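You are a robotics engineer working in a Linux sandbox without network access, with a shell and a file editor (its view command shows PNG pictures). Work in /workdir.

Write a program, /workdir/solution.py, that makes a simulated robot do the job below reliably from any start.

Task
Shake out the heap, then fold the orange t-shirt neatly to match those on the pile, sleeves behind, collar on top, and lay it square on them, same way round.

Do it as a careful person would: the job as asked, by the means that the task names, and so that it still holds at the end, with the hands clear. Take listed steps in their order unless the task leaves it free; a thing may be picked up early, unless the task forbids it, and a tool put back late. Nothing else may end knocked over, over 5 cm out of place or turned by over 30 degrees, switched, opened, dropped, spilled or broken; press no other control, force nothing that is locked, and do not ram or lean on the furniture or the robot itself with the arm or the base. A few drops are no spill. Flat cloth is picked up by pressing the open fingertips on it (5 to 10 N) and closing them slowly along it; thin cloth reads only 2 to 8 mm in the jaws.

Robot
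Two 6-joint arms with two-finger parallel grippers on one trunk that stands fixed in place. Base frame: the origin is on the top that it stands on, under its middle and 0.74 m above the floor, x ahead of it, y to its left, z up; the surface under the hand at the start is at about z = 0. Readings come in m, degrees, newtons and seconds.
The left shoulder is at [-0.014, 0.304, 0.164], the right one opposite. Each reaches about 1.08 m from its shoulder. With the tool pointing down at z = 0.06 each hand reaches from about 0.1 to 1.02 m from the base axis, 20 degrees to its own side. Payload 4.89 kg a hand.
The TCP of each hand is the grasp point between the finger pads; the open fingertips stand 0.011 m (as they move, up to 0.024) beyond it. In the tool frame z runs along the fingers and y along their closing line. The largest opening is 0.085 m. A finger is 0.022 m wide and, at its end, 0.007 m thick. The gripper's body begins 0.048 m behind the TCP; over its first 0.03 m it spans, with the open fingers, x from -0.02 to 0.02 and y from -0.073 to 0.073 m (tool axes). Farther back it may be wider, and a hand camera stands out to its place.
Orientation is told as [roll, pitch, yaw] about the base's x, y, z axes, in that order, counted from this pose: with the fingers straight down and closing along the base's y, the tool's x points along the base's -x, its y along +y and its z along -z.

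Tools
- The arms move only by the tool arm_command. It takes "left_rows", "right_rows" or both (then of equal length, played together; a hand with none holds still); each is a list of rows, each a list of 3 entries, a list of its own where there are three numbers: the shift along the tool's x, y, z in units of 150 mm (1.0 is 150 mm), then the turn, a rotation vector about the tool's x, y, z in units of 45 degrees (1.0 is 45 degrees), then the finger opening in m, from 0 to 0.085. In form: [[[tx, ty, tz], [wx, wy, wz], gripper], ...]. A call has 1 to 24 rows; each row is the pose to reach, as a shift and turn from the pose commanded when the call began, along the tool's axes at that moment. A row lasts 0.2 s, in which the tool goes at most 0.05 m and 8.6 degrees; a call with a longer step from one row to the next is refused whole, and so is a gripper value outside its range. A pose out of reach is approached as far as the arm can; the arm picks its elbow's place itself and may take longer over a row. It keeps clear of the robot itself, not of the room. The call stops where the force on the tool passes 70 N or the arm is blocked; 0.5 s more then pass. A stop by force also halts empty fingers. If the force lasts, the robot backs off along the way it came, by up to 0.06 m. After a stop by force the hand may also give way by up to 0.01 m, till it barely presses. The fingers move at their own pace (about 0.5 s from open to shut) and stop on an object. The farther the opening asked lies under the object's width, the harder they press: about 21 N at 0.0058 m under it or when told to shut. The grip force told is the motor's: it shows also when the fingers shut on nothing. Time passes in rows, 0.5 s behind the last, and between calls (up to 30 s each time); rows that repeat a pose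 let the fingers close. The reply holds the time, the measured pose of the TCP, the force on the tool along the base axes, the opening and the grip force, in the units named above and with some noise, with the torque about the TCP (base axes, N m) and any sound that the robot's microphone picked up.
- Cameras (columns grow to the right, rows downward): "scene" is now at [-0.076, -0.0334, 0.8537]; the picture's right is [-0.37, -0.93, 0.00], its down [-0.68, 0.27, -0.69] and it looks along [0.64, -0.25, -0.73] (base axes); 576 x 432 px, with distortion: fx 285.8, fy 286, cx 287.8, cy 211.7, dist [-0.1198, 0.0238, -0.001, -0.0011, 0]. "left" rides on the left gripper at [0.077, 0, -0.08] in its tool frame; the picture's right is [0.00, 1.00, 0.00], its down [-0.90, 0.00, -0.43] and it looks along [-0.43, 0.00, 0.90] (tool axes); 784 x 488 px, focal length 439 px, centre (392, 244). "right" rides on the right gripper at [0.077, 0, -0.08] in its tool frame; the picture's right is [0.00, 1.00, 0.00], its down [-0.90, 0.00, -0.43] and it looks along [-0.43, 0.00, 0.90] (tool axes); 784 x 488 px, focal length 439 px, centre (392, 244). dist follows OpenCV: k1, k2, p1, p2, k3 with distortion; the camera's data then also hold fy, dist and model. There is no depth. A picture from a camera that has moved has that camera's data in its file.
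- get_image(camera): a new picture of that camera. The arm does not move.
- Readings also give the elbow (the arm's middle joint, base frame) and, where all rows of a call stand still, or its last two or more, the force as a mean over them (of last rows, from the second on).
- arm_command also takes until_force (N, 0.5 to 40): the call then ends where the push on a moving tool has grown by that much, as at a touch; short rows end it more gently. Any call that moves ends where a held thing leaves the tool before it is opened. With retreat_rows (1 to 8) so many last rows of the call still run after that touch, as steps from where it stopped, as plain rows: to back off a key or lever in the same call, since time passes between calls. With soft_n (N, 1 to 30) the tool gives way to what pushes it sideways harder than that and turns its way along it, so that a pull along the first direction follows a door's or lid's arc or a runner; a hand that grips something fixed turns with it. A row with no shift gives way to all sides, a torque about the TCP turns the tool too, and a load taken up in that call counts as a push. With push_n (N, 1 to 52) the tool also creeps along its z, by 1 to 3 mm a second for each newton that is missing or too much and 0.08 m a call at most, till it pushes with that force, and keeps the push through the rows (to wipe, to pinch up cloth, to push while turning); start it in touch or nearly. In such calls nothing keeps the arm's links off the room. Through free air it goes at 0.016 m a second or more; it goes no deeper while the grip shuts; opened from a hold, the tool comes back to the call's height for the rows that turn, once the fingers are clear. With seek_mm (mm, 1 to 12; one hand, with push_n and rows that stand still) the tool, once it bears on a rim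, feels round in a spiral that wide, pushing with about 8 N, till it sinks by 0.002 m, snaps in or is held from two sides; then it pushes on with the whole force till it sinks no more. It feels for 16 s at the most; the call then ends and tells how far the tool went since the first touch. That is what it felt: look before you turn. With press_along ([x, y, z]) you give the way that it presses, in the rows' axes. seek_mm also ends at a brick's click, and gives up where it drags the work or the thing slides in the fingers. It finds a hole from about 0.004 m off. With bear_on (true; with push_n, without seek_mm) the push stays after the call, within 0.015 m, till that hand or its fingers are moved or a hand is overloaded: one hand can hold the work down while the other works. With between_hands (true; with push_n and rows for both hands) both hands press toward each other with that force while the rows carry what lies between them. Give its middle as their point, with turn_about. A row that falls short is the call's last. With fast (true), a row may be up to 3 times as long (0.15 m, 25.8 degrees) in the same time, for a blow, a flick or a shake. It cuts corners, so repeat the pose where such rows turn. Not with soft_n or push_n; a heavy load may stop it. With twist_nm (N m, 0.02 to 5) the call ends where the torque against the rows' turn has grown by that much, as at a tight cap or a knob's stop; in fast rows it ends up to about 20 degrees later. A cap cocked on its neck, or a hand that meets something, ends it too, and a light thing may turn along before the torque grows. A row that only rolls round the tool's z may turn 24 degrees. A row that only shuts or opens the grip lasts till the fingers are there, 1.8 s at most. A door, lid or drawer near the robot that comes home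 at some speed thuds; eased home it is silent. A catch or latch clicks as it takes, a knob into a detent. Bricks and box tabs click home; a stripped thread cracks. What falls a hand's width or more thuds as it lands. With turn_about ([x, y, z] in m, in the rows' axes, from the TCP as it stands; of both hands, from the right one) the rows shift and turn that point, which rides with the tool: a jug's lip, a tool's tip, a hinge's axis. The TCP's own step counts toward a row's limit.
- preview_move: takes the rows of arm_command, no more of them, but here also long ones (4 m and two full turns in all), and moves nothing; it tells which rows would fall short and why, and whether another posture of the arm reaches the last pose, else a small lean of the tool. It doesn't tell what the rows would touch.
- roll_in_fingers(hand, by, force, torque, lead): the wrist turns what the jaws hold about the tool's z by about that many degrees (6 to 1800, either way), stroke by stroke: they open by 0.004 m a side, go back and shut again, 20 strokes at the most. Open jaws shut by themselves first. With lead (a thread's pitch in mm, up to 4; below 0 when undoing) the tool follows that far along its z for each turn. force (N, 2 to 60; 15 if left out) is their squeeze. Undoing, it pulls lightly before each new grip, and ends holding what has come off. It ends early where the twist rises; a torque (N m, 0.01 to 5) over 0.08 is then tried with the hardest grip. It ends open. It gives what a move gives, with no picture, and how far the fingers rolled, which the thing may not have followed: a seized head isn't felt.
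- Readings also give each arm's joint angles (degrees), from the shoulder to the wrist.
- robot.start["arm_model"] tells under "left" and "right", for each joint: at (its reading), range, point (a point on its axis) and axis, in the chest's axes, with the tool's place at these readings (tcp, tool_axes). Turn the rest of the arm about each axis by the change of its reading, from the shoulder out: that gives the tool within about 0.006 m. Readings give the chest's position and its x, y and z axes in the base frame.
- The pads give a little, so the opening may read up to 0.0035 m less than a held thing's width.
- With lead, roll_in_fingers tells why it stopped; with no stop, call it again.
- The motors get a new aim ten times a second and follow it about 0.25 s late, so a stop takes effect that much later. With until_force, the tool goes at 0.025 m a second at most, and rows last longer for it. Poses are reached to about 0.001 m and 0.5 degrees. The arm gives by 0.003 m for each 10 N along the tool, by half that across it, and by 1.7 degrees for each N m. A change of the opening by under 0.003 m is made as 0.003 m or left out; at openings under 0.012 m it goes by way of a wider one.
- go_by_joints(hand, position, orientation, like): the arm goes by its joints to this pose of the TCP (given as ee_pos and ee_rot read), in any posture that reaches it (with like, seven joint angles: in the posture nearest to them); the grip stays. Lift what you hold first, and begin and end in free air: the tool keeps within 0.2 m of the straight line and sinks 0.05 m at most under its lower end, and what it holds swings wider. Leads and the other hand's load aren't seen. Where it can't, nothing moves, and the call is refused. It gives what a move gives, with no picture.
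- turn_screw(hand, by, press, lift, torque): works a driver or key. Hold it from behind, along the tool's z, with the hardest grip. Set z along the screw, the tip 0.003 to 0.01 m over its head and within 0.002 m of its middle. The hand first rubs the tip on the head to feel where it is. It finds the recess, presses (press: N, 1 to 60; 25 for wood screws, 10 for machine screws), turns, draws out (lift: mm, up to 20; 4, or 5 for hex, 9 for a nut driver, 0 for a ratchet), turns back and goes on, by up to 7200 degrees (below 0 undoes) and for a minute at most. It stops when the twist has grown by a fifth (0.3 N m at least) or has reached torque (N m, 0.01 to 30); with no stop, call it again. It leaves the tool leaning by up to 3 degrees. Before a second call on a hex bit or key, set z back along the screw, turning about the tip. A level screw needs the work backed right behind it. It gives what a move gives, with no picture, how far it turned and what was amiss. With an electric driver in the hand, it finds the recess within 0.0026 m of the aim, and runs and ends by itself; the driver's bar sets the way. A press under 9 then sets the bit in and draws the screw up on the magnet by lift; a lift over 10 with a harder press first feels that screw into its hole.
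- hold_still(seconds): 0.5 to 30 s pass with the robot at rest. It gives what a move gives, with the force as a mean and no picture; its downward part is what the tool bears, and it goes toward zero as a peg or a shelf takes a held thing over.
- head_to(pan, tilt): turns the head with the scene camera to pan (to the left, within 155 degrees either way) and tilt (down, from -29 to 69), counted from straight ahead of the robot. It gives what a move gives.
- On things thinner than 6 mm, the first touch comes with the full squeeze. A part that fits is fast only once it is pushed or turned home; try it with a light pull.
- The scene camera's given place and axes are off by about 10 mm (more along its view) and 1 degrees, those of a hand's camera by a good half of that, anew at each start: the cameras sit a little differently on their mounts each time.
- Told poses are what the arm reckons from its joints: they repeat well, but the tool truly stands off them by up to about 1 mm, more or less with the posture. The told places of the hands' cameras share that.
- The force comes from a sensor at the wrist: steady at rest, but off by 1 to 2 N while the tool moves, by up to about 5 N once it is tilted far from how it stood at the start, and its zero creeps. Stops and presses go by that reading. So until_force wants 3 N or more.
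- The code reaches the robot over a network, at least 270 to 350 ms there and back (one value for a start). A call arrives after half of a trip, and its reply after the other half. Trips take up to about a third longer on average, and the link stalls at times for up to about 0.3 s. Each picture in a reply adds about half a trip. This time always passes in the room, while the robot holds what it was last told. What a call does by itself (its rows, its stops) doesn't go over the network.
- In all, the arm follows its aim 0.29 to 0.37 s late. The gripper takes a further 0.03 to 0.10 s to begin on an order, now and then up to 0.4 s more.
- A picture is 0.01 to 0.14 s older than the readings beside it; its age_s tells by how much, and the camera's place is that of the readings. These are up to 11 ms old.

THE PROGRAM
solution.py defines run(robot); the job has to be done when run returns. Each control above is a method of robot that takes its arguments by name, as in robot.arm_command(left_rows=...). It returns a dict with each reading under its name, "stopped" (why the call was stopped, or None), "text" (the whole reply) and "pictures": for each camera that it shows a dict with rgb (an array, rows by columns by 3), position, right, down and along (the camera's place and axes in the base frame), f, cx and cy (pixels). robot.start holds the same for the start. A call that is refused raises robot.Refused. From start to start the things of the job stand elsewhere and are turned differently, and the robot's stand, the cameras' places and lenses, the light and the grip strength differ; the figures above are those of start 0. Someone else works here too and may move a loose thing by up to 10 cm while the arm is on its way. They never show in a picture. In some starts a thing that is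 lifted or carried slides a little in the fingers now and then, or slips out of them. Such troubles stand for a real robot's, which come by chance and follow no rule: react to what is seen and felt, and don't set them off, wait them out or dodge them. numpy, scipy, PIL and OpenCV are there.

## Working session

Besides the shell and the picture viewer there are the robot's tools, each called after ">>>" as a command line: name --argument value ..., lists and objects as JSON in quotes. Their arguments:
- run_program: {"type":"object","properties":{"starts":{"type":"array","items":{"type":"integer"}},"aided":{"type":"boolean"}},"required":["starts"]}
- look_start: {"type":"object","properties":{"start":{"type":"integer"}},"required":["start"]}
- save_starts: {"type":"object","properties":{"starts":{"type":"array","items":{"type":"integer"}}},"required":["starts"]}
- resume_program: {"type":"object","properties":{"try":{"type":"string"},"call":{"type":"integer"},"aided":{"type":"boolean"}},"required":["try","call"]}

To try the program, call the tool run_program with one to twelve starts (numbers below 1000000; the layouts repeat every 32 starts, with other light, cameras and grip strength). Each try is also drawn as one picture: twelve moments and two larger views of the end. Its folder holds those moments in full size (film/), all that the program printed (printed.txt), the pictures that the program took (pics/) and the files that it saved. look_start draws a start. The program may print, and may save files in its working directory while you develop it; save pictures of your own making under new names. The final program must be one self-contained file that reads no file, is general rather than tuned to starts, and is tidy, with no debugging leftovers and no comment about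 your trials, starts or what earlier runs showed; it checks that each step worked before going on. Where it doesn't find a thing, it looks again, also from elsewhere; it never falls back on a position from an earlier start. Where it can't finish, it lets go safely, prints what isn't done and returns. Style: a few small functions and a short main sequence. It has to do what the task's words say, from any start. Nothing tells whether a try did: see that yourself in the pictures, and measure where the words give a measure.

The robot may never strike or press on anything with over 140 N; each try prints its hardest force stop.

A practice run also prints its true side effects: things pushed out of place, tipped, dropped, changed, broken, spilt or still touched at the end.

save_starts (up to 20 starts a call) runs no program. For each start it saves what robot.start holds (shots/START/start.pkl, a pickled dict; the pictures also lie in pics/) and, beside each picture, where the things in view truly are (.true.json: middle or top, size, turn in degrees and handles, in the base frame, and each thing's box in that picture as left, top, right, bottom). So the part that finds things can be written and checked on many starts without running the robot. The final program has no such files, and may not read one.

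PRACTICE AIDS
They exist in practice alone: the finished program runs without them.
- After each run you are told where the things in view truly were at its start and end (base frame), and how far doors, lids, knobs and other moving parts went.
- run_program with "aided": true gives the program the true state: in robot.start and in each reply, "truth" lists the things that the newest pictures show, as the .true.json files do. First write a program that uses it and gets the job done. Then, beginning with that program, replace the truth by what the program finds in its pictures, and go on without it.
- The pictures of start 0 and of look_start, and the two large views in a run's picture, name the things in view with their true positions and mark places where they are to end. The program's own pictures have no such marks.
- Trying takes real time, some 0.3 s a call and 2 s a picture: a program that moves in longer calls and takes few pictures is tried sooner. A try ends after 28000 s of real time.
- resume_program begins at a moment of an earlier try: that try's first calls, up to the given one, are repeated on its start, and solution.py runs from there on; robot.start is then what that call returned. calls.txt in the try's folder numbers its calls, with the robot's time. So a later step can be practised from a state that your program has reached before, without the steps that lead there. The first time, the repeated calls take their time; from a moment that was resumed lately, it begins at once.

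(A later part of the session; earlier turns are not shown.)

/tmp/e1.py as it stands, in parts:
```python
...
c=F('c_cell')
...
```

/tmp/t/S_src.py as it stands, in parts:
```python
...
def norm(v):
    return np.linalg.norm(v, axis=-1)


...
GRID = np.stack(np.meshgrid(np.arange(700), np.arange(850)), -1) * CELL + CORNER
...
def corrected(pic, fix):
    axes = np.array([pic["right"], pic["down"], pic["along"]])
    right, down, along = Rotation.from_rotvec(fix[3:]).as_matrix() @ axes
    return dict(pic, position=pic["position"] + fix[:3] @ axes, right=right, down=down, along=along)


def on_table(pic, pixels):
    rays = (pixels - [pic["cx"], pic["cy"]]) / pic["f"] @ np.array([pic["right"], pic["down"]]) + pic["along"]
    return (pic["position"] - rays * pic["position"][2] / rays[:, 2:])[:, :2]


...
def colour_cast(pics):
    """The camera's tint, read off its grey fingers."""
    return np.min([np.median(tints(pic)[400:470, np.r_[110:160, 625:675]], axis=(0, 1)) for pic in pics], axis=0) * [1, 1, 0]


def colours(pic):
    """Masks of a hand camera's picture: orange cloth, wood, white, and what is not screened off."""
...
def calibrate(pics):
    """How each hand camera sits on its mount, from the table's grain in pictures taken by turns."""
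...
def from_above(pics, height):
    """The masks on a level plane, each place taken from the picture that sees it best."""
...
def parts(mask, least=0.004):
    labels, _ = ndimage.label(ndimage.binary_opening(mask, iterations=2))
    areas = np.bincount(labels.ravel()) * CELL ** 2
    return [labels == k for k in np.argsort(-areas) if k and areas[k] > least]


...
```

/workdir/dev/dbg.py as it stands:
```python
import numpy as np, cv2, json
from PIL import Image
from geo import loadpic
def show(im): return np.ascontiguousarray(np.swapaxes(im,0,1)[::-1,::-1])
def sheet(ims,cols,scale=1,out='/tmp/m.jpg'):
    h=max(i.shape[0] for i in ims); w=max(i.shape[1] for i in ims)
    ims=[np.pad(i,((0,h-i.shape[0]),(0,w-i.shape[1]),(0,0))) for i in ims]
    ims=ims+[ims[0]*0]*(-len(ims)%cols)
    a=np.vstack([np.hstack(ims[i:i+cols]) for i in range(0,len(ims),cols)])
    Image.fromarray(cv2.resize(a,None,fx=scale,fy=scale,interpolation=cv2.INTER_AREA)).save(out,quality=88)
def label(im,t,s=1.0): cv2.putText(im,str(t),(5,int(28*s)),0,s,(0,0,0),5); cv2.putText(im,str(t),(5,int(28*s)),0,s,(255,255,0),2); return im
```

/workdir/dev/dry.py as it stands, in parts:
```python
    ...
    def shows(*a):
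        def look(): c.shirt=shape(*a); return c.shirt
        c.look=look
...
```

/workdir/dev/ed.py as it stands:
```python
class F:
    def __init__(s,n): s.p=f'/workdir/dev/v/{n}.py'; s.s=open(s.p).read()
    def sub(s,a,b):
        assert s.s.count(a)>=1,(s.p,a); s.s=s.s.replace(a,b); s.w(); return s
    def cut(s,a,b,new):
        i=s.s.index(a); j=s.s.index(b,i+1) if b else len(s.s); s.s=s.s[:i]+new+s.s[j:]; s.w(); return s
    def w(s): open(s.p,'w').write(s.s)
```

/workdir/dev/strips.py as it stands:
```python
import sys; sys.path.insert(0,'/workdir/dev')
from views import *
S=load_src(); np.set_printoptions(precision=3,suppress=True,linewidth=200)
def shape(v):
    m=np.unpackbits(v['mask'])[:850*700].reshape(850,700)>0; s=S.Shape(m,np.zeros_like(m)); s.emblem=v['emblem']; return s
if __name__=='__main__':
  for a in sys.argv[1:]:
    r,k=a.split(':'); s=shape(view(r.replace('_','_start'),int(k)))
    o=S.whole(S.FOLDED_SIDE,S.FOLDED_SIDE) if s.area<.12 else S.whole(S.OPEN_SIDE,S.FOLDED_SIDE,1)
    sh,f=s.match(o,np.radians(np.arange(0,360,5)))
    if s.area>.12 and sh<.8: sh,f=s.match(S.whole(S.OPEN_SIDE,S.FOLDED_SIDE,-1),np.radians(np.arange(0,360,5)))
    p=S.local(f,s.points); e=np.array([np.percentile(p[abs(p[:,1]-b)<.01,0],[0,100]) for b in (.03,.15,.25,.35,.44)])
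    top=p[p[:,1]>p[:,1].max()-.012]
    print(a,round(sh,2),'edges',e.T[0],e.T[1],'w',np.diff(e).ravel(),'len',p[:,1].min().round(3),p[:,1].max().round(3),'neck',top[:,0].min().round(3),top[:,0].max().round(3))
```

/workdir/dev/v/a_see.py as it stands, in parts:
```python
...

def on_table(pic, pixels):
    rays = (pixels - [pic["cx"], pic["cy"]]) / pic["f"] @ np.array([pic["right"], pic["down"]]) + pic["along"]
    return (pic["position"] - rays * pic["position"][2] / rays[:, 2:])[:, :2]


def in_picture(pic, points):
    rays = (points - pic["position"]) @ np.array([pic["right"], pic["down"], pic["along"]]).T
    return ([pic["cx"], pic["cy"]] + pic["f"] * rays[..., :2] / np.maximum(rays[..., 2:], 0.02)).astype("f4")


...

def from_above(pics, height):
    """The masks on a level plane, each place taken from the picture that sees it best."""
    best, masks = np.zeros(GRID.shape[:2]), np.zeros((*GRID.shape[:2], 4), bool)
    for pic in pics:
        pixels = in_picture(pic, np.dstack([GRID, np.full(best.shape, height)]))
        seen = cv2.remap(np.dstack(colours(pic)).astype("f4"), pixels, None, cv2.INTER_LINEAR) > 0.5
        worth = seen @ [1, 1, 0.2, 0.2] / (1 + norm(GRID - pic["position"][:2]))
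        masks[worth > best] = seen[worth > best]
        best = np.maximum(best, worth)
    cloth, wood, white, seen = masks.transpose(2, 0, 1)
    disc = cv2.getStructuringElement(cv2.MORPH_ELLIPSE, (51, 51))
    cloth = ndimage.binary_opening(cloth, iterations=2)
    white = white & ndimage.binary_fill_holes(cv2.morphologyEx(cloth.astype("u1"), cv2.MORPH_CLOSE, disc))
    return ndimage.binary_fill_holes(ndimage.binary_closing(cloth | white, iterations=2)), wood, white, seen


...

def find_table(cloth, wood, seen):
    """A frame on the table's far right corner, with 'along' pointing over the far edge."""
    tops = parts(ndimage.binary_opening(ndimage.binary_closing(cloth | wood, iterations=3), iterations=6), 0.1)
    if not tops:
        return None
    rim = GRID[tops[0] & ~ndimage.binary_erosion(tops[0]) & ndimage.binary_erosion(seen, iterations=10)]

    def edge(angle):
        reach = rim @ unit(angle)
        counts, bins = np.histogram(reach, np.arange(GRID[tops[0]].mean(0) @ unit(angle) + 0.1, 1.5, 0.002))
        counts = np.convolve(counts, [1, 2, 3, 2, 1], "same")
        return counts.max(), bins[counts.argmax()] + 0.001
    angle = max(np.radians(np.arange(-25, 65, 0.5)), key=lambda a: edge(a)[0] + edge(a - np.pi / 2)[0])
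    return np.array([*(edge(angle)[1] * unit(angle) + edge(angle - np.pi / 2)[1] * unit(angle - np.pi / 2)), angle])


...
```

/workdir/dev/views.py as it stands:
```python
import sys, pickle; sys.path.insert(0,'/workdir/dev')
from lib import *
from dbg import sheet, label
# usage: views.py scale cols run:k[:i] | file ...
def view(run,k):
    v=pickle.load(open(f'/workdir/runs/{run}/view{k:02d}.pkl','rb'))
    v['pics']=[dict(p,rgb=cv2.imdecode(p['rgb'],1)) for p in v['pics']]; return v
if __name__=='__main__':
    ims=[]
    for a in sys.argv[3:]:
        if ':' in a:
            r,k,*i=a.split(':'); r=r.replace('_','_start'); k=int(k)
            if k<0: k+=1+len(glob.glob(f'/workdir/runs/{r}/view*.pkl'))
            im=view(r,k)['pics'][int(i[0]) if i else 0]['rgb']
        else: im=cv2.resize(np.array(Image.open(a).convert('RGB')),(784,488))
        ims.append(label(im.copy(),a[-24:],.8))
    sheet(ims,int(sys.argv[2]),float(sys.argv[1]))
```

View /tmp/m.jpg

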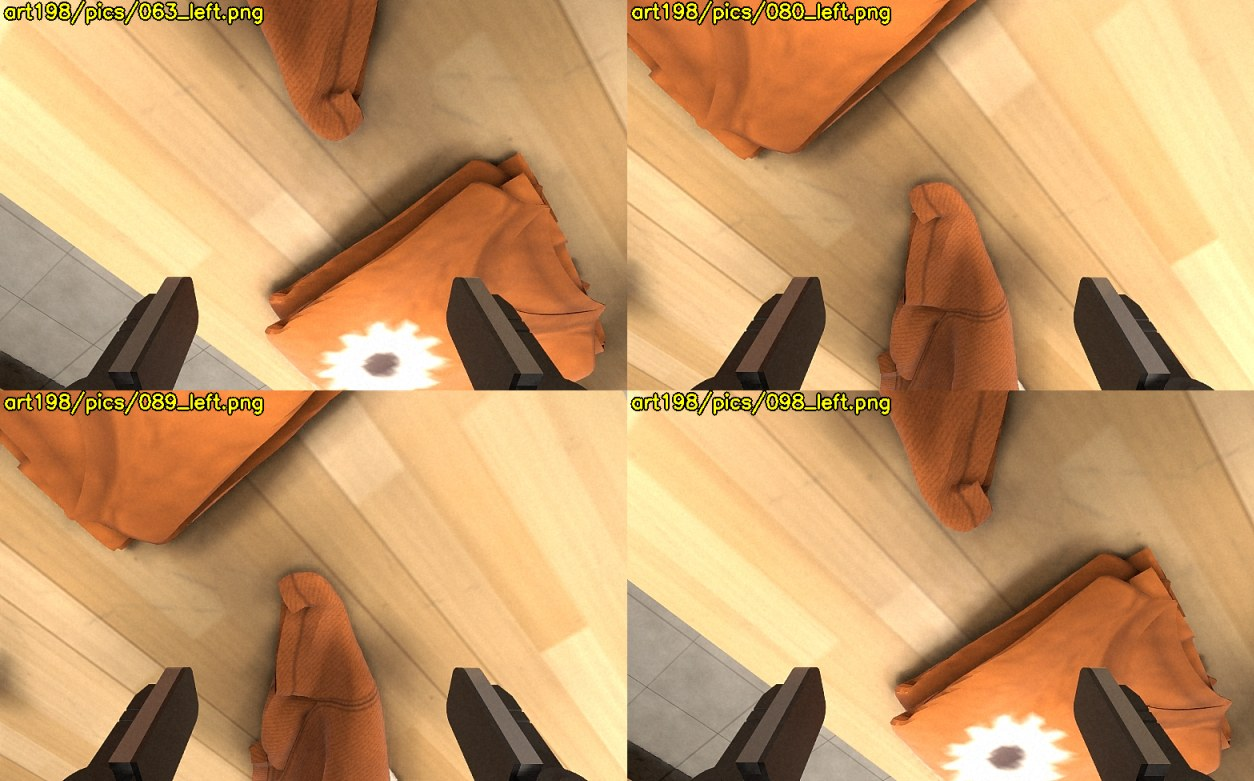

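```bash
cd /workdir; cat dev/lib.py | head -40; cat > dev/calcheck.py <<'E'
import sys; sys.path.insert(0,'/workdir/dev')
from strips import *
import json
def load(f):
    d=json.load(open(f[:-4]+'.json')); return dict({k:np.array(v) if isinstance(v,list) else v for k,v in d.items()},rgb=np.array(Image.open(f).convert('RGB')))
def survey_pics(run):
    L=sorted(glob.glob(f'/workdir/runs/{run}/pics/*_left.png'))[:4]; R=sorted(glob.glob(f'/workdir/runs/{run}/pics/*_right.png'))[:4]
    pics=[load(f) for p in zip(L,R) for f in p]; cast=[S.colour_cast(pics[h::2]) for h in (0,1)]
    return [dict(p,cast=cast[k%2]) for k,p in enumerate(pics)]
if __name__=='__main__':
  for run in sys.argv[1:]:
    run=run.split('/')[-1]; pics=survey_pics(run); ls=S.optimize.least_squares; out=[]
    def spy(f,x,**k): r=ls(f,x,**k); out.append((f,r)); return r
    S.optimize.least_squares=spy; fix=S.calibrate(pics); S.optimize.least_squares=ls
    f,r=out[-1]; pairs=[c.cell_contents for c in f.__closure__ if isinstance(c.cell_contents,list) and isinstance(c.cell_contents[0],tuple)][0]
    fx=[S.corrected(p,fix[k%2]) for k,p in enumerate(pics)]; M=np.zeros((8,8),int)
    for i,j,a,b in pairs:
        if len(a): e=S.norm(S.on_table(fx[i],a)-S.on_table(fx[j],b)); M[i,j]=(e<.002).sum(); M[j,i]=(e>=.002).sum()
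    print(run,(fix[:,:3]*1000).round(1).ravel(),np.degrees(fix[:,3:]).round(2).ravel(),'in',np.triu(M).sum(),'out',np.tril(M).sum(),'per pic',(np.triu(M).sum(0)+np.triu(M).sum(1)))
    if os.environ.get('V'): print(M)
E
V=1 python3 dev/calcheck.py 012_start198; python3 dev/calcheck.py runs/012_*
```

```text
import sys, json, glob, os, numpy as np, types
from PIL import Image
sys.path[:0]=['/workdir','/workdir/dev']
def load_src(parts=('a_see','b_arm','c_cell','d_task','y_var')):
    m=types.ModuleType('S'); src=''.join(open(f'/workdir/dev/v/{p}.py').read() for p in parts)
    open('/tmp/t/S_src.py','w').write(src)
    exec(compile(src,'/tmp/t/S_src.py','exec'),m.__dict__); return m
def pic(path):
    d=json.load(open(path[:-4]+'.json')); d={k:np.array(v) if isinstance(v,list) else v for k,v in d.items()}
    d['rgb']=np.array(Image.open(path).convert('RGB')); return d
def handpics(run):
    fs=sorted(f for f in glob.glob(run+'/pics/*.png') if 'scene' not in f)
    return [('left' if 'left' in os.path.basename(f) else 'right',pic(f),f) for f in fs]
import cv2
def rgb_top(S, pics, height):
    GRID=S.GRID; best = np.zeros(GRID.shape[:2]); out = np.zeros((*best.shape, 3), 'u1')
    for pic in pics:
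        rays = np.dstack([GRID, np.full(best.shape, height)]) - pic['position']; d = np.maximum(rays @ pic['along'], 1e-3)
        u, v = ((pic[c] + pic['f'] * (rays @ pic[x]) / d).astype('f4') for c, x in (('cx', 'right'), ('cy', 'down')))
        w = cv2.remap(S.colours(pic)[3].astype('f4'), u, v, 1) / (1 + S.norm(rays[..., :2]))
        out[w > best] = cv2.remap(pic['rgb'], u, v, 1)[w > best]; best = np.maximum(best, w)
    return out
def px(S,p): return np.round((np.asarray(p)-S.CORNER)/S.CELL).astype('i4')
012_start198 [20.1 18.5  1.2  0.6 -0.1 -7. ] [-0.42  3.52 -3.48  0.24  0.73 -0.16] in 208 out 184 per pic [  0 106   2 107   0  99   0 102]
[[ 0  0  0  0  0  0  0  0]
 [ 0  0  0 48  0 30  0 28]
 [ 0  0  0  0  0  2  0  0]
 [ 0 25  8  0  0 26  0 33]
 [ 0  0  0  0  0  0  0  0]
 [ 0 28  0 14  0  0  0 41]
 [ 0  0  0  0  1  0  0  0]
 [ 0 32  0 19  0 50  7  0]]
012_start193 [  3.1  10.2 -11.9   3.1   4.8   0.2] [-0.81 -0.33  0.08 -0.8  -0.37  0.11] in 55 out 52 per pic [ 0  1 12 22  9 14 20 32]
012_start198 [20.1 18.5  1.2  0.6 -0.1 -7. ] [-0.42  3.52 -3.48  0.24  0.73 -0.16] in 208 out 184 per pic [  0 106   2 107   0  99   0 102]
012_start205 [-6.   8.5  4.3  5.3 -3.6  1. ] [-0.12  0.13 -0.21  0.5   0.21 -0.32] in 305 out 430 per pic [ 94 100  30 124  13 104  47  98]
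012_start208 [-1.7  3.3  3.4  8.3  1.5 -1.6] [-0.37  0.32  0.22  0.34 -0.57  0.55] in 226 out 501 per pic [104  34  98  54  59  40  56   7]
012_start212 [ 0.   4.5  7.7 -4.6  0.9  9.3] [ 0.58 -0.07 -0.36 -0.16  0.12 -0.13] in 409 out 530 per pic [120 121  66 170  51 100  56 134]
012_start218 [ 2.3  0.6  5.4  2.2  1.9 -0.9] [ 0.3   0.23 -0.32 -0.16  0.26  0.68] in 29 out 46 per pic [ 8  4 14  7 12  0 13  0]
012_start226 [ 1.2  3.7 -1.7  6.6  1.7  2.2] [-0.43  0.24 -0.    0.03  0.12 -0.15] in 128 out 239 per pic [43 16 27 53 25 11 47 34]
012_start236 [-0.9 -3.8  7.7  0.5 -1.5  5.9] [ 0.53  0.3  -0.21  0.36 -0.6  -0.64] in 176 out 217 per pic [33 51 21 84  6 58 26 73]
012_start241 [  1.3   7.4   5.3   6.1   1.9 -11.2] [-0.15 -0.67  0.14 -0.27 -0.13  0.04] in 187 out 216 per pic [59 31 74 35 61 16 81 17]
012_start243 [-0.4 -2.9 -2.1  2.  -5.8  4. ] [-0.29 -0.34 -0.4   0.11 -0.1  -0.31] in 179 out 219 per pic [ 34  55  16 102   0  65  23  63]
012_start248 [ 0.7  0.  -3.2  3.5 -2.3  9.1] [ 0.33  0.28 -0.43  0.41 -0.04 -0.26] in 238 out 285 per pic [ 60  43  22 127   7  79  28 110]
012_start251 [-5.2  5.6  2.4 -4.4  0.4  9.3] [ 0.02  0.08 -0.58 -0.01  0.39  0.31] in 75 out 254 per pic [ 4 24 12 38  8 21 10 33]
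```

```bash
cd /workdir; cat > dev/cal2.py <<'E'
import sys,time; sys.path.insert(0,'/workdir/dev')
from calcheck import *
from scipy import ndimage, optimize
globals().update({k:getattr(S,k) for k in 'colours from_above parts GRID corrected norm'.split()})
def in_picture(pic, points):
    rays = (points - pic["position"]) @ np.array([pic["right"], pic["down"], pic["along"]]).T
    return [pic["cx"], pic["cy"]] + pic["f"] * rays[..., :2] / np.maximum(rays[..., 2:], 0.02)
def read(image, pic, points):
    return ndimage.map_coordinates(image, in_picture(pic, points).T[::-1], order=1)
def calibrate(pics, verbose=False):
    top = ndimage.binary_erosion(parts(ndimage.binary_closing(from_above(pics[-2:], 0.0)[1], iterations=3))[0], iterations=10)
    fix = np.zeros(12)
    for step in (4, 2, 1):
        spots = GRID[::step+1, ::step+1][top[::step+1, ::step+1]] @ np.eye(2, 3)
        grains, shown = [], []
        for pic in pics:
            blur = step * 0.0017 * pic["f"] / pic["position"][2]
            cloth, _, _, free = colours(pic)
            log = np.log(pic["rgb"][..., 1:].sum(-1) + 8.0)
            grains.append(cv2.GaussianBlur(log, (0, 0), blur) - cv2.GaussianBlur(log, (0, 0), 2.5 * blur))
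            clear = ndimage.distance_transform_edt(np.pad((free & ~cloth & (log > 4.6))[1:-1, 1:-1], 1))
            shown.append(read(clear, pic, spots) > 4 * blur + 8)
        shown = np.array(shown) & (np.sum(shown, axis=0) > 1)
        def misfit(x):
            values = np.zeros(shown.shape)
            for k, pic in enumerate(pics):
                values[k, shown[k]] = read(grains[k], corrected(pic, x.reshape(2, 6)[k % 2]), spots[shown[k]])
            errors = (values - values.sum(0) / np.maximum(shown.sum(0), 1))[shown]
            return np.append(np.arctan(errors / 0.01), x / 0.002)
        r = optimize.least_squares(misfit, fix, x_scale=0.01, max_nfev=15, ftol=1e-4); fix=r.x
        if verbose: print('   ',step,shown.sum(1),r.nfev,round(r.cost/shown.sum(),4),(fix.reshape(2,6)[:,:3]*1000).round(1).ravel(),np.degrees(fix.reshape(2,6)[:,3:]).round(2).ravel())
    return fix.reshape(2, 6)
if __name__=='__main__':
  for run in sys.argv[1:]:
    run=run.split('/')[-1]; pics=survey_pics(run); t=time.time(); fix=calibrate(pics,os.environ.get('V')); t=time.time()-t
    print(run,'new',(fix[:,:3]*1000).round(1).ravel(),np.degrees(fix[:,3:]).round(2).ravel(),f'{t:.0f}s'); fix=S.calibrate(pics)
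    print(run,'old',(fix[:,:3]*1000).round(1).ravel(),np.degrees(fix[:,3:]).round(2).ravel())
E
V=1 python3 dev/cal2.py 012_start198 012_start212 012_start205 012_start218 012_start193
```

```text
    4 [ 336 1205  454 1321 1530 1932 1135 2439] 10 0.1697 [-4.4 -4.8 -1.  -3.7  1.1 -7.6] [-0.22  0.26  0.12  0.3   0.32 -0.09]
    2 [1244 3857 1834 4383 5508 6268 3788 7683] 8 0.0898 [-2.3 -3.8  0.3 -1.5  0.1 -7.3] [-0.48  0.49  0.25  0.31  0.5  -0.02]
    1 [ 3113  9295  4769 10486 13782 14994  9135 18121] 7 0.0702 [-1.8 -3.6  0.6 -1.2  0.5 -7.3] [-0.54  0.54  0.27  0.26  0.54 -0.01]
012_start198 new [-1.8 -3.6  0.6 -1.2  0.5 -7.3] [-0.54  0.54  0.27  0.26  0.54 -0.01] 4s
012_start198 old [20.1 18.5  1.2  0.6 -0.1 -7. ] [-0.42  3.52 -3.48  0.24  0.73 -0.16]
    4 [1074 1529  822 1744 2011 2160 1540 2732] 13 0.1728 [ 0.6  7.7  3.8 -2.9  1.8  7.6] [ 0.4  -0.04 -0.13 -0.09  0.19  0.18]
    2 [3907 5082 3066 5880 6917 6893 4961 8798] 11 0.0837 [ 0.1  4.6  5.9 -4.7  1.   7.6] [ 0.65 -0.12 -0.21 -0.09  0.07  0.  ]
    1 [ 9713 12492  7765 14267 17006 16546 11971 21242] 12 0.0457 [ 0.2  4.6  6.9 -4.5  0.9  8.3] [ 0.63 -0.08 -0.27 -0.12  0.09 -0.07]
012_start212 new [ 0.2  4.6  6.9 -4.5  0.9  8.3] [ 0.63 -0.08 -0.27 -0.12  0.09 -0.07] 6s
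012_start212 old [ 0.   4.5  7.7 -4.6  0.9  9.3] [ 0.58 -0.07 -0.36 -0.16  0.12 -0.13]
    4 [ 846  987  576 1336 1273 1821 1339 1932] 8 0.0923 [-5.1  7.8  1.   2.3  0.5 -0.1] [ 0.09  0.14  0.01  0.15 -0.06 -0.2 ]
    2 [3118 3805 2221 4818 4656 6182 4367 6813] 10 0.0623 [-5.5  9.   3.   4.1 -2.1  0.5] [-0.08  0.15 -0.09  0.39  0.09 -0.3 ]
    1 [ 7925  9928  5785 12261 11988 15072 10581 17046] 8 0.0583 [-5.5  9.5  3.1  5.2 -3.   0.3] [-0.14  0.15 -0.07  0.48  0.16 -0.27]
012_start205 new [-5.5  9.5  3.1  5.2 -3.   0.3] [-0.14  0.15 -0.07  0.48  0.16 -0.27] 4s
012_start205 old [-6.   8.5  4.3  5.3 -3.6  1. ] [-0.12  0.13 -0.21  0.5   0.21 -0.32]
    4 [ 531  552  843  996 1286 1336 1347 1245] 7 0.1057 [ 2.   0.6  5.9  0.8  0.3 -4.9] [ 0.34  0.13 -0.08  0.07  0.04  0.58]
    2 [1766 2296 3050 3329 4755 4857 4639 4608] 10 0.0796 [ 3.4 -0.9  7.4  0.1  0.6 -3.5] [ 0.48  0.29 -0.22  0.02 -0.1   0.74]
    1 [ 4227  6023  7518  8002 12049 12019 11400 11380] 15 0.0906 [ 3.7 -0.7  6.6  1.   0.6 -4.1] [ 0.48  0.32 -0.24  0.04 -0.01  0.73]
012_start218 new [ 3.7 -0.7  6.6  1.   0.6 -4.1] [ 0.48  0.32 -0.24  0.04 -0.01  0.73] 5s
012_start218 old [ 2.3  0.6  5.4  2.2  1.9 -0.9] [ 0.3   0.23 -0.32 -0.16  0.26  0.68]
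    4 [ 391   17  367  678  889  635 1041  950] 13 0.1735 [  4.8   3.5 -11.7   6.1  -3.7  -2.8] [-0.18 -0.15  0.08  0.22 -0.08 -0.01]
    2 [1465  236 1302 2341 3144 2345 3405 3498] 10 0.0855 [  4.1   6.9 -10.3   3.5  -0.9  -0.5] [-0.45 -0.28  0.14 -0.21 -0.46  0.04]
    1 [3628  835 3405 5712 7793 6026 8269 8837] 9 0.0473 [  3.7   7.6 -10.1   4.1   0.5   0.9] [-0.53 -0.3   0.05 -0.4  -0.4   0.04]
012_start193 new [  3.7   7.6 -10.1   4.1   0.5   0.9] [-0.53 -0.3   0.05 -0.4  -0.4   0.04] 3s
012_start193 old [  3.1  10.2 -11.9   3.1   4.8   0.2] [-0.81 -0.33  0.08 -0.8  -0.37  0.11]
```

```bash
cd /workdir; cat > /tmp/t.py <<'E'
import sys; sys.path.insert(0,'/workdir/dev')
from cal2 import *
import pickle
for run in sys.argv[1:]:
    run=run.split('/')[-1]; pics=survey_pics(run); new=calibrate(pics); old=S.calibrate(pics)
    spots=np.array([(.3,0),(.5,-.2),(.3,-.4),(.5,0)]); d=[]
    for k in (6,7):
        px_=in_picture(S.corrected(pics[k],new[k%2]),spots@np.eye(2,3)); d.append(1000*S.norm(S.on_table(S.corrected(pics[k],old[k%2]),px_)-spots).max())
    print(run,(new[:,:3]*1000).round(1).ravel(),np.degrees(new[:,3:]).round(2).ravel(),'diff mm',np.round(d,1),flush=True)
E
(python3 /tmp/t.py runs/012_* runs/010_* > /tmp/o1 &  python3 /tmp/t.py runs/011_* runs/009_* > /tmp/o2; wait); cat /tmp/o1 /tmp/o2
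```

```text
012_start193 [  3.7   7.6 -10.1   4.1   0.5   0.9] [-0.53 -0.3   0.05 -0.4  -0.4   0.04] diff mm [3.4 2.7]
012_start198 [-1.8 -3.6  0.6 -1.2  0.5 -7.3] [-0.54  0.54  0.27  0.26  0.54 -0.01] diff mm [41.6  1.3]
012_start205 [-5.5  9.5  3.1  5.2 -3.   0.3] [-0.14  0.15 -0.07  0.48  0.16 -0.27] diff mm [0.8 0.6]
012_start208 [-1.8  3.   3.2  9.   0.5 -1.9] [-0.29  0.28  0.21  0.47 -0.48  0.52] diff mm [0.6 0.6]
012_start212 [ 0.2  4.6  6.9 -4.5  0.9  8.3] [ 0.63 -0.08 -0.27 -0.12  0.09 -0.07] diff mm [0.6 0.9]
012_start218 [ 3.7 -0.7  6.6  1.   0.6 -4.1] [ 0.48  0.32 -0.24  0.04 -0.01  0.73] diff mm [2.3 1.7]
012_start226 [ 1.4  3.6 -2.7  6.7  3.5  1.4] [-0.36  0.19  0.11 -0.07  0.07  0.  ] diff mm [0.8 1.3]
012_start236 [-0.5 -1.1  5.9  1.6 -1.2  5.1] [ 0.34  0.36 -0.24  0.33 -0.53 -0.78] diff mm [1.7 1.5]
012_start241 [  2.    7.5   5.2   6.4   0.7 -10.9] [-0.14 -0.63  0.11 -0.15 -0.16  0.01] diff mm [0.7 1.2]
012_start243 [ 1.1 -2.5 -3.1  0.3 -5.5  2.8] [-0.32 -0.25 -0.21  0.15 -0.32 -0.19] diff mm [1.2 1.3]
012_start248 [ 1.3  1.3 -3.   4.4 -2.3  9. ] [ 0.22  0.34 -0.36  0.41 -0.01 -0.26] diff mm [0.5 0.6]
012_start251 [-3.5  4.5  2.2 -4.9  0.7  8.9] [ 0.16  0.21 -0.5  -0.04  0.35  0.2 ] diff mm [0.9 0.7]
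010_start100 [-0.3  0.7  3.2 -1.3  0.   1.5] [-0.14 -0.29 -0.12  0.13 -0.17  0.63] diff mm [4.2 1.7]
010_start101 [ 0.  -4.   4.5 -9.3 -1.9  8.4] [-0.51  0.    0.19  0.32  0.02  0.74] diff mm [1.  2.2]
010_start103 [-0.6  0.3 -6.4  0.5 -9.3  6.1] [-0.09 -0.08  0.56 -0.1   0.29  0.16] diff mm [3.4 1.1]
010_start104 [ 4.7 -1.8 -0.   5.1  3.5  3.6] [-0.11 -0.08 -0.14  0.17 -0.44  0.25] diff mm [1.5 1.6]
010_start105 [-1.3  3.4  1.4 -0.1  0.4  3.9] [-0.03 -0.12  0.15  0.01 -0.16  0.73] diff mm [0.8 1. ]
010_start106 [-3.4 -0.2 -7.2  6.2  1.   4.4] [ 0.12  0.   -0.03 -0.11  0.26  0.24] diff mm [2.  2.3]
010_start110 [ 0.8 -4.2 -8.4  0.4  2.9 -3.8] [-0.44 -0.18 -0.49  0.01  0.17  0.25] diff mm [3.  1.4]
010_start111 [-9.   5.1 12.  -0.9  4.7 -1.9] [-0.33 -0.13  0.14 -0.01 -0.23  0.1 ] diff mm [1.9 1.5]
010_start96 [ 3.5  5.3  2.4 -1.   4.5  3.6] [ 0.63 -0.26  0.38  0.28  0.68  0.48] diff mm [1.4 0.4]
010_start97 [-0.2  5.2  2.1 -4.6 -3.1  7.2] [-0.61 -0.11  0.39  0.24 -0.3  -0.06] diff mm [4.4 2.9]
010_start98 [  0.1 -10.    3.6   7.3  -8.7   3.4] [-0.35  0.01  0.66 -0.97  0.07  0.42] diff mm [5.3 4.1]
010_start99 [ 1.1 -0.3 -1.4 -4.4 -1.6 -5. ] [-0.11 -0.57  0.25  0.09 -0.37  0.42] diff mm [3.1 0.7]
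011_start129 [ 5.3  2.4 -2.4 -0.7 -1.2 -2.5] [ 0.08 -0.4   0.17 -0.11 -0.5   0.37] diff mm [2.1 1.2]
011_start130 [ 0.6  3.  12.1 -5.9  0.8 -2.7] [-0.09  0.28  0.33  0.91 -1.03  0.36] diff mm [2.3 0.9]
011_start131 [-0.5  1.6  3.5 -3.9 -0.2 -2.2] [-0.3   0.16  0.45  0.16  0.08 -0.27] diff mm [4.6 3.4]
011_start132 [ -1.6   1.5 -12.5   0.8  -6.2   5.6] [ 0.27 -0.   -0.25 -0.08 -0.06 -0.08] diff mm [0.8 1. ]
011_start134 [-0.6 -2.  -5.2 -1.8 -2.3 -8.3] [ 0.    0.06  0.11  0.34 -0.05 -0.32] diff mm [0.9 0.9]
011_start137 [-2.8 -1.  -4.9  0.6 -4.9 -7.1] [ 0.11  0.16  0.28 -0.08 -0.11  0.14] diff mm [1.3 1.9]
011_start140 [-0.  -5.1 -0.3 -1.1 -1.8  4.3] [ 0.2  -0.08  0.24  0.    0.07 -0.07] diff mm [1.5 0.9]
011_start147 [ -1.4   1.7  -3.8   1.9   1.6 -12.9] [ 0.38 -0.23  0.66  0.36 -0.17  0.16] diff mm [1.4 0.6]
011_start152 [-3.4  2.3 -2.8  2.1 -5.7 -2. ] [-0.25 -0.14  0.02  0.16  0.22 -0.05] diff mm [2.2 0.6]
011_start173 [-6.5 -0.1 -0.5  2.7 -3.2 -7.8] [ 0.03 -0.05  0.3  -0.09 -0.09 -0.58] diff mm [3.1 1. ]
011_start180 [ 6.6  3.8 11.2  0.7  4.3  4.6] [-0.1  -0.26  0.28  0.02  0.34  0.29] diff mm [1.  1.1]
011_start187 [-2.1  0.5  3.5 -4.6 -3.7 -2.8] [-0.19 -0.34 -0.46 -0.56  0.45 -0.28] diff mm [3.1 1.3]
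009_start64 [  6.9   1.4   3.1   0.4   3.6 -10.3] [ 0.28  0.7   0.45  0.16  0.05 -0.11] diff mm [1.1 0.7]
009_start65 [ 0.2 -5.3  2.3  0.6  0.6  5.9] [-0.92 -0.39 -0.46 -0.26 -0.77  0.4 ] diff mm [2.8 2. ]
009_start66 [ 3.9  0.1 -3.6 -4.4 -2.5 -5.7] [ 0.18 -0.07 -0.34  0.12  0.05  0.11] diff mm [1.7 1.6]
009_start67 [ 2.9 -7.2  2.1  3.3  2.1 -9. ] [ 0.35  0.39  0.22  0.48 -0.07 -0.16] diff mm [1.3 2.4]
009_start68 [-3.3  5.  -6.1 -4.  -1.5  3.7] [-0.02 -0.85  0.72  0.3   0.05 -0.45] diff mm [1.8 0.9]
009_start70 [-0.5 -5.4 -8.8  4.6  2.  16.7] [-0.39 -0.12 -0.13 -0.24 -0.19  0.09] diff mm [1.1 1.6]
009_start74 [-2.8 -2.8  6.3 -5.   2.5  8.2] [ 0.13  0.59  0.37 -0.14 -0.01  0.58] diff mm [5.2 3.1]
009_start75 [ 1.3  4.3  2.8 -1.6 -0.7 -9. ] [-0.32  0.12  0.41  0.32 -0.54  0.3 ] diff mm [0.8 0.8]
009_start76 [-3.2 -1.7  3.8  4.2  0.9 -7.2] [ 0.48 -0.07 -0.19 -0.4  -0.78  0.54] diff mm [0.4 0.6]
009_start80 [ 0.  -2.4 -9.9  7.2  0.8 -8.7] [-0.59  0.35  0.11  0.11 -0.3  -0.07] diff mm [0.7 0.5]
009_start83 [-1.8 -0.8  0.7 -1.4 -1.3 -2.4] [-0.14  0.51  0.04 -0.13  0.35 -0.15] diff mm [1.5 1. ]
009_start85 [-0.2 -2.7  3.5 -2.9 -2.2 -4.1] [-0.05  0.24 -0.24  0.83  0.32  0.03] diff mm [2.5 0.6]
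```

```bash
cd /workdir; cat > /tmp/e.py <<'E'
import sys; sys.path.insert(0,'/workdir/dev')
from ed import F
f=F('a_see')
f.cut('def on_table','def in_picture','')
f.sub('''    return ([pic["cx"], pic["cy"]] + pic["f"] * rays[..., :2] / np.maximum(rays[..., 2:], 0.02)).astype("f4")''','''    return [pic["cx"], pic["cy"]] + pic["f"] * rays[..., :2] / np.maximum(rays[..., 2:], 0.02)


def read(image, pic, points):
    return ndimage.map_coordinates(image, in_picture(pic, points).T[::-1], order=1)''')
f.sub('np.full(best.shape, height)]))\n','np.full(best.shape, height)])).astype("f4")\n')
f.cut('def calibrate','def from_above','')
f.sub('def find_table','''def grain(pic, spots, size):
    """The wood's pattern at this scale, and the spots at which it shows."""
    blur, log = size * pic["f"] / pic["position"][2], np.log(pic["rgb"][..., 1:].sum(-1) + 8.0)
    cloth, _, _, free = colours(pic)
    clear = ndimage.distance_transform_edt(np.pad((free & ~cloth & (log > 4.6))[1:-1, 1:-1], 1))
    return cv2.GaussianBlur(log, (0, 0), blur) - cv2.GaussianBlur(log, (0, 0), 2.5 * blur), read(clear, pic, spots) > 4 * blur + 8


def calibrate(pics):
    """How each hand camera sits on its mount, from the table's grain in pictures that they took by turns."""
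    top, fix = ndimage.binary_erosion(ndimage.binary_closing(from_above(pics[-2:], 0.0)[1], iterations=3), iterations=10), np.zeros(12)
    for step in (5, 3, 2):
        spots = GRID[::step, ::step][top[::step, ::step]] @ np.eye(2, 3)
        patterns, shown = zip(*(grain(pic, spots, 0.0017 * (step - 1)) for pic in pics))
        shown = np.array(shown) & (np.sum(shown, axis=0) > 1)

        def misfit(x):
            values = np.zeros(shown.shape)
            for k, pic in enumerate(pics):
                values[k, shown[k]] = read(patterns[k], corrected(pic, x.reshape(2, 6)[k % 2]), spots[shown[k]])
            errors = values - values.sum(0) / np.maximum(shown.sum(0), 1)
            return np.append(np.arctan(errors[shown] / 0.01), x / 0.002)
        fix = optimize.least_squares(misfit, fix, x_scale=0.01, max_nfev=15, ftol=1e-4).x
    return fix.reshape(2, 6)


def find_table''')
E
python3 /tmp/e.py; cat > /tmp/t.py <<'E'
import sys; sys.path.insert(0,'/workdir/dev')
from cal2 import *
for run in sys.argv[1:]:
    run=run.split('/')[-1]; pics=survey_pics(run); new=calibrate(pics); old=S.calibrate(pics); print(run,abs(new-old).max(0),flush=True)
E
python3 /tmp/t.py runs/012_start{198,218,193,208} ; for s in 248 205 208 236; do echo == $s; grep -E "picture|>> |open_sides|find_sh|match|shut|aim|side [0-9]|!!" runs/012_start$s/log.txt | awk '/picture/{p=$0} {a[NR]=$0} />> turn_over/{for(i=NR-8;i<NR;i++)print a[i]; c=9} c>0{print; c--}' | cut -c1-140; done; cat dev/states.py
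```

```text
012_start198 [0. 0. 0. 0. 0. 0.]
012_start218 [0. 0. 0. 0. 0. 0.]
012_start193 [0.001 0.002 0.    0.003 0.    0.   ]
012_start208 [0. 0. 0. 0. 0. 0.]
== 248
[ 2641  364 #120] match (0.534, [0.573 0.003 4.23 ]) 
[ 2642  364 #120] match (0.826, [ 0.416 -0.45   1.491]) 
[ 2642  364 #120] match (0.534, [0.573 0.003 4.23 ]) 
[ 2642  364 #120] open_sides ((-1, [0.586 0.015 4.098])) 
[ 2642  364 #120] match (0.808, [0.609 0.01  4.046]) 
[ 2642  364 #120] match (0.897, [0.6   0.016 4.127]) 
[ 2643  364 #120] match (0.341, [0.573 0.003 4.224]) 
[ 2643  364 #120] find_shoulders [0.6   0.016 4.127] 
[ 2643  364 #120] >> turn_over
[ 2672  386 #124] aim [0.    0.004] [-0. -0.]
[ 2731  395 #126]   shut 10 l 1deg w0.0044 r 1deg w0.004
[ 2844  410 #131] >> fold_side
[ 2854  415 #134] picture 10 look 2
[ 2854  415 #134] side 1.13
[ 2854  415 #134] match (0.630, [ 0.153 -0.127 -0.84 ]) 
[ 2854  415 #134] !! fold_side the shirt did not come down flat
[ 2854  415 #134] >> let_go
[ 3579  517 #169] match (0.557, [ 0.274 -0.149  5.853]) 
[ 3579  517 #169] match (0.841, [ 0.265 -0.143  5.952]) 
[ 3579  517 #169] match (0.557, [ 0.274 -0.149  5.853]) 
[ 3579  517 #169] open_sides ((-1, [ 0.262 -0.147  5.845])) 
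[ 3580  517 #169] match (0.782, [ 0.259 -0.142  5.849]) 
[ 3580  517 #169] match (0.744, [ 0.25  -0.172  6.193]) 
[ 3580  517 #169] match (0.455, [ 0.273 -0.152  5.856]) 
[ 3580  517 #169] find_shoulders [ 0.259 -0.142  5.849] 
[ 3580  517 #169] >> turn_over
[ 3608  535 #172] aim [-0.     0.004] [ 0. -0.]
[ 3720  544 #174]   shut 10 l 1deg w0.0048 r 17deg w0.004
[ 3910  558 #179] >> fold_side
[ 3921  564 #182] picture 14 look 2
[ 3921  564 #182] side 0.86
[ 3921  564 #182] match (0.672, [ 0.203 -0.084 -0.889]) 
[ 3921  564 #182] !! fold_side the shirt did not come down flat
[ 3921  564 #182] >> let_go
[ 4406  663 #216] match (0.580, [ 0.274 -0.153  5.882]) 
[ 4407  663 #216] match (0.855, [ 0.261 -0.151  5.93 ]) 
[ 4407  663 #216] match (0.580, [ 0.274 -0.153  5.882]) 
[ 4407  663 #216] open_sides ((1, [ 0.261 -0.151  5.93 ])) 
[ 4407  663 #216] match (0.628, [ 0.263 -0.141  5.794]) 
[ 4407  663 #216] match (0.628, [ 0.256 -0.155  5.924]) 
[ 4408  663 #216] match (0.466, [ 0.274 -0.153  5.882]) 
[ 4408  663 #216] find_shoulders [ 0.263 -0.141  5.794] 
[ 4408  663 #216] >> turn_over
[ 4436  681 #219] aim [-0. -0.] [ 0. -0.]
[ 4490  690 #221]   shut 10 l 22deg w0.002 r 21deg w0.004
[ 4627  700 #224]   shut 10 l 22deg w0.006
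[ 4714  714 #229] >> fold_side
[ 4725  720 #232] picture 18 look 2
[ 4725  720 #232] side 1.2
[ 4725  720 #232] match (0.588, [ 0.402  0.105 -0.723]) 
[ 4725  720 #232] !! fold_side the shirt did not come down flat
== 205
[ 2687  396 #125]   shut 10 l 0deg w0.0024 r 0deg w0.0028
[ 2865  424 #136] picture 10 look 2
[ 2865  424 #136] side 0.65
[ 2866  424 #136] match (0.739, [ 0.655 -0.429  2.297]) 
[ 2866  424 #136] match (0.557, [ 0.247 -0.171  5.921]) 
[ 2866  424 #136] match (0.928, [ 0.24  -0.156  5.949]) 
[ 2866  424 #136] match (0.557, [ 0.247 -0.171  5.921]) 
[ 2866  424 #136] open_sides ((1, [ 0.24  -0.156  5.949])) 
[ 2866  424 #136] >> turn_over
[ 2907  448 #139] aim [ 0.004 -0.   ] [-0. -0.]
[ 2940  454 #141]   shut 10 l 34deg w0.0032 r 26deg w0.0032
[ 3091  469 #146] >> fold_side
[ 3102  474 #149] picture 11 look 2
[ 3103  474 #149] side 0.89
[ 3103  474 #149] match (0.588, [ 0.177 -0.239  0.795]) 
[ 3103  474 #149] !! fold_side the shirt did not come down flat
[ 3103  474 #149] >> let_go
[ 4247  648 #205] match (0.682, [ 0.597 -0.009  4.192]) 
[ 4248  648 #205] match (0.942, [ 0.609 -0.008  4.18 ]) 
[ 4248  648 #205] match (0.682, [ 0.597 -0.009  4.192]) 
[ 4248  648 #205] open_sides ((-1, [ 0.6   -0.004  4.161]), (1, [ 0.609 -0.008  4.18 ])) 
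[ 4248  648 #205] match (0.846, [ 0.613 -0.002  4.131]) 
[ 4248  648 #205] match (0.910, [0.602 0.005 4.206]) 
[ 4248  648 #205] match (0.477, [ 0.596 -0.009  4.191]) 
[ 4248  648 #205] find_shoulders [0.602 0.005 4.206] 
[ 4248  648 #205] >> turn_over
[ 4285  670 #208] aim [ 0. -0.] [-0.    -0.004]
[ 4302  675 #210]   shut 10 l 0deg w0.0032 r 21deg w0.0041
[ 4430  692 #215] >> fold_side
[ 4442  701 #219] picture 16 look 2
[ 4442  701 #219] side 0.93
[ 4442  701 #219] match (0.748, [ 0.405  0.101 -0.779]) 
[ 4456  711 #223] aim [-0. -0.] [-0. -0.]
[ 4486  717 #225]   shut 10 l 0deg w0.0041 r 1deg w0.0028
== 208
[ 3883  492 #154] match (0.648, [ 0.483 -0.311  2.618]) 
[ 3883  492 #154] match (0.841, [ 0.494 -0.315  2.66 ]) 
[ 3884  492 #154] match (0.648, [ 0.483 -0.311  2.618]) 
[ 3884  492 #154] open_sides ((-1, [ 0.499 -0.313  2.512])) 
[ 3884  492 #154] match (0.641, [ 0.497 -0.323  2.485]) 
[ 3884  492 #154] match (0.590, [ 0.515 -0.28   2.88 ]) 
[ 3884  492 #154] match (0.534, [ 0.481 -0.313  2.609]) 
[ 3884  492 #154] find_shoulders [ 0.497 -0.323  2.485] 
[ 3884  492 #154] >> turn_over
[ 3914  512 #158] aim [-0. -0.] [-0. -0.]
[ 4009  521 #160]   shut 10 l 8deg w0.0039 r 10deg w0.0039
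[ 4152  537 #165] >> fold_side
[ 4175  556 #172] picture 12 look 3
[ 4175  556 #172] side 0.79
[ 4175  556 #172] match (0.655, [ 0.536 -0.485  1.409]) 
[ 4175  556 #172] !! fold_side the shirt did not come down flat
[ 4175  556 #172] >> let_go
[ 4418  636 #197] match (0.648, [ 0.174 -0.355  0.456]) 
[ 4418  636 #197] match (0.942, [ 0.173 -0.351  0.469]) 
[ 4418  636 #197] match (0.648, [ 0.174 -0.355  0.456]) 
[ 4418  636 #197] open_sides ((1, [ 0.173 -0.351  0.469])) 
[ 4419  636 #197] match (0.885, [ 0.176 -0.382  0.49 ]) 
[ 4419  636 #197] match (0.872, [ 0.178 -0.385  0.542]) 
[ 4419  636 #197] match (0.489, [ 0.181 -0.368  0.458]) 
[ 4419  636 #197] find_shoulders [ 0.176 -0.382  0.49 ] 
[ 4419  636 #197] >> turn_over
[ 4456  657 #200] aim [ 0. -0.] [-0. -0.]
[ 4480  663 #202]   shut 10 l 4deg w0.0031 r 33deg w0.0025
[ 4647  673 #205]   shut 10 r 33deg w0.0045
[ 4862  688 #210] >> fold_side
[ 4871  693 #213] picture 15 look 2
[ 4871  693 #213] side 0.77
[ 4871  693 #213] match (0.824, [ 0.147 -0.02  -0.19 ]) 
[ 4898  710 #217] aim [-0. -0.] [-0.    -0.004]
== 236
[ 2438  328 #107] match (0.523, [0.594 0.007 3.962]) 
[ 2438  328 #107] match (0.710, [ 0.332 -0.403  1.246]) 
[ 2438  328 #107] match (0.523, [0.594 0.007 3.962]) 
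[ 2438  328 #107] open_sides ((-1, [0.619 0.008 3.832])) 
[ 2438  328 #107] match (0.782, [ 0.64  -0.004  3.778]) 
[ 2439  328 #107] match (0.821, [0.629 0.008 3.881]) 
[ 2439  328 #107] match (0.489, [0.593 0.007 3.96 ]) 
[ 2439  328 #107] find_shoulders [0.629 0.008 3.881] 
[ 2439  328 #107] >> turn_over
[ 2470  349 #111] aim [ 0. -0.] [-0. -0.]
[ 2526  355 #113]   shut 10 l 1deg w0.0036 r 9deg w0.0029
[ 2580  360 #116]   shut 10 r 9deg w0.0032
[ 2714  375 #121] >> fold_side
[ 2723  381 #124] picture 9 look 2
[ 2723  381 #124] side 1.44
[ 2723  381 #124] match (0.546, [ 0.139 -0.096 -0.841]) 
[ 2723  381 #124] !! fold_side the shirt did not come down flat
[ 2951  430 #142] match (0.557, [ 0.275 -0.367  0.756]) 
[ 2952  430 #142] match (0.855, [ 0.258 -0.369  0.821]) 
[ 2952  430 #142] match (0.557, [ 0.275 -0.367  0.756]) 
[ 2952  430 #142] open_sides ((1, [ 0.258 -0.369  0.821])) 
[ 2952  430 #142] match (0.923, [ 0.275 -0.397  0.844]) 
[ 2952  430 #142] match (0.821, [ 0.27  -0.391  0.858]) 
[ 2953  430 #142] match (0.443, [ 0.277 -0.369  0.763]) 
[ 2953  430 #142] find_shoulders [ 0.275 -0.397  0.844] 
[ 2953  430 #142] >> turn_over
[ 2982  448 #145] aim [ 0. -0.] [-0.    -0.004]
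[ 3064  457 #147]   shut 10 l 1deg w0.004 r 8deg w0.0032
[ 3339  472 #152] >> fold_side
[ 3350  477 #155] picture 12 look 2
[ 3350  477 #155] side 1.18
[ 3350  477 #155] match (0.832, [ 0.166 -0.214  0.697]) 
[ 3361  485 #158] aim [ 0. -0.] [-0. -0.]
[ 3405  490 #160]   shut 10 l 0deg w0.0025 r 15deg w0.0029
"""usage: states.py scale cols run:k ... -> top crops with the side detector's tips"""
import sys; sys.path.insert(0,'/workdir/dev')
from strips import *
from dbg import sheet,label
def top(run,k,marks=None,half=.36,res=.0016):
    v=view(run,k); s=shape(v)
    g=np.stack(np.meshgrid(np.arange(half,-half,-res),np.arange(half,-half,-res)),-1)[...,::-1]+s.centre
    best=np.zeros(g.shape[:2]); out=np.zeros((*best.shape,3),'u1')
    for pic in v['pics']:
        rays=np.dstack([g,np.full(best.shape,.006)])-pic['position']; d=rays@pic['along']
        u,w=((pic[c]+pic['f']*(rays@pic[x])/d).astype('f4') for c,x in (('cx','right'),('cy','down')))
        q=cv2.remap(S.colours(dict(pic,blind=[]))[3].astype('f4'),u,w,1)/(1+S.norm(rays[...,:2])); out[q>best]=cv2.remap(pic['rgb'],u,w,1)[q>best]; best=np.maximum(best,q)
    to=lambda p: np.round((half-(np.array(p)-s.centre)[...,::-1])/res).astype('i4')
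    text=marks(s,out,to,v) if marks else ''
    return label(out,f"{run.split('start')[1]}:{k} a{s.area:.3f} {text}",.7)
def side_marks(s,out,to,v):
    t,m=s.side()
    for p,c in zip(t,((0,0,255),(0,200,0))): cv2.circle(out,to(p),7,c,2)
    return f'{m:.1f}'
if __name__=='__main__':
    sheet([top(a.split(':')[0].replace('_','_start'),int(a.split(':')[1]),side_marks) for a in sys.argv[3:]],int(sys.argv[2]),float(sys.argv[1]))
```

```bash
cd /workdir; python3 dev/states.py .9 4 012_248:9 012_248:10 012_248:13 012_248:14 012_248:17 012_248:18 012_205:10 012_205:11 012_208:11 012_208:12 012_236:8 012_236:9 012_205:15 012_205:16 012_208:14 012_208:15
```

```text
(no output)
```

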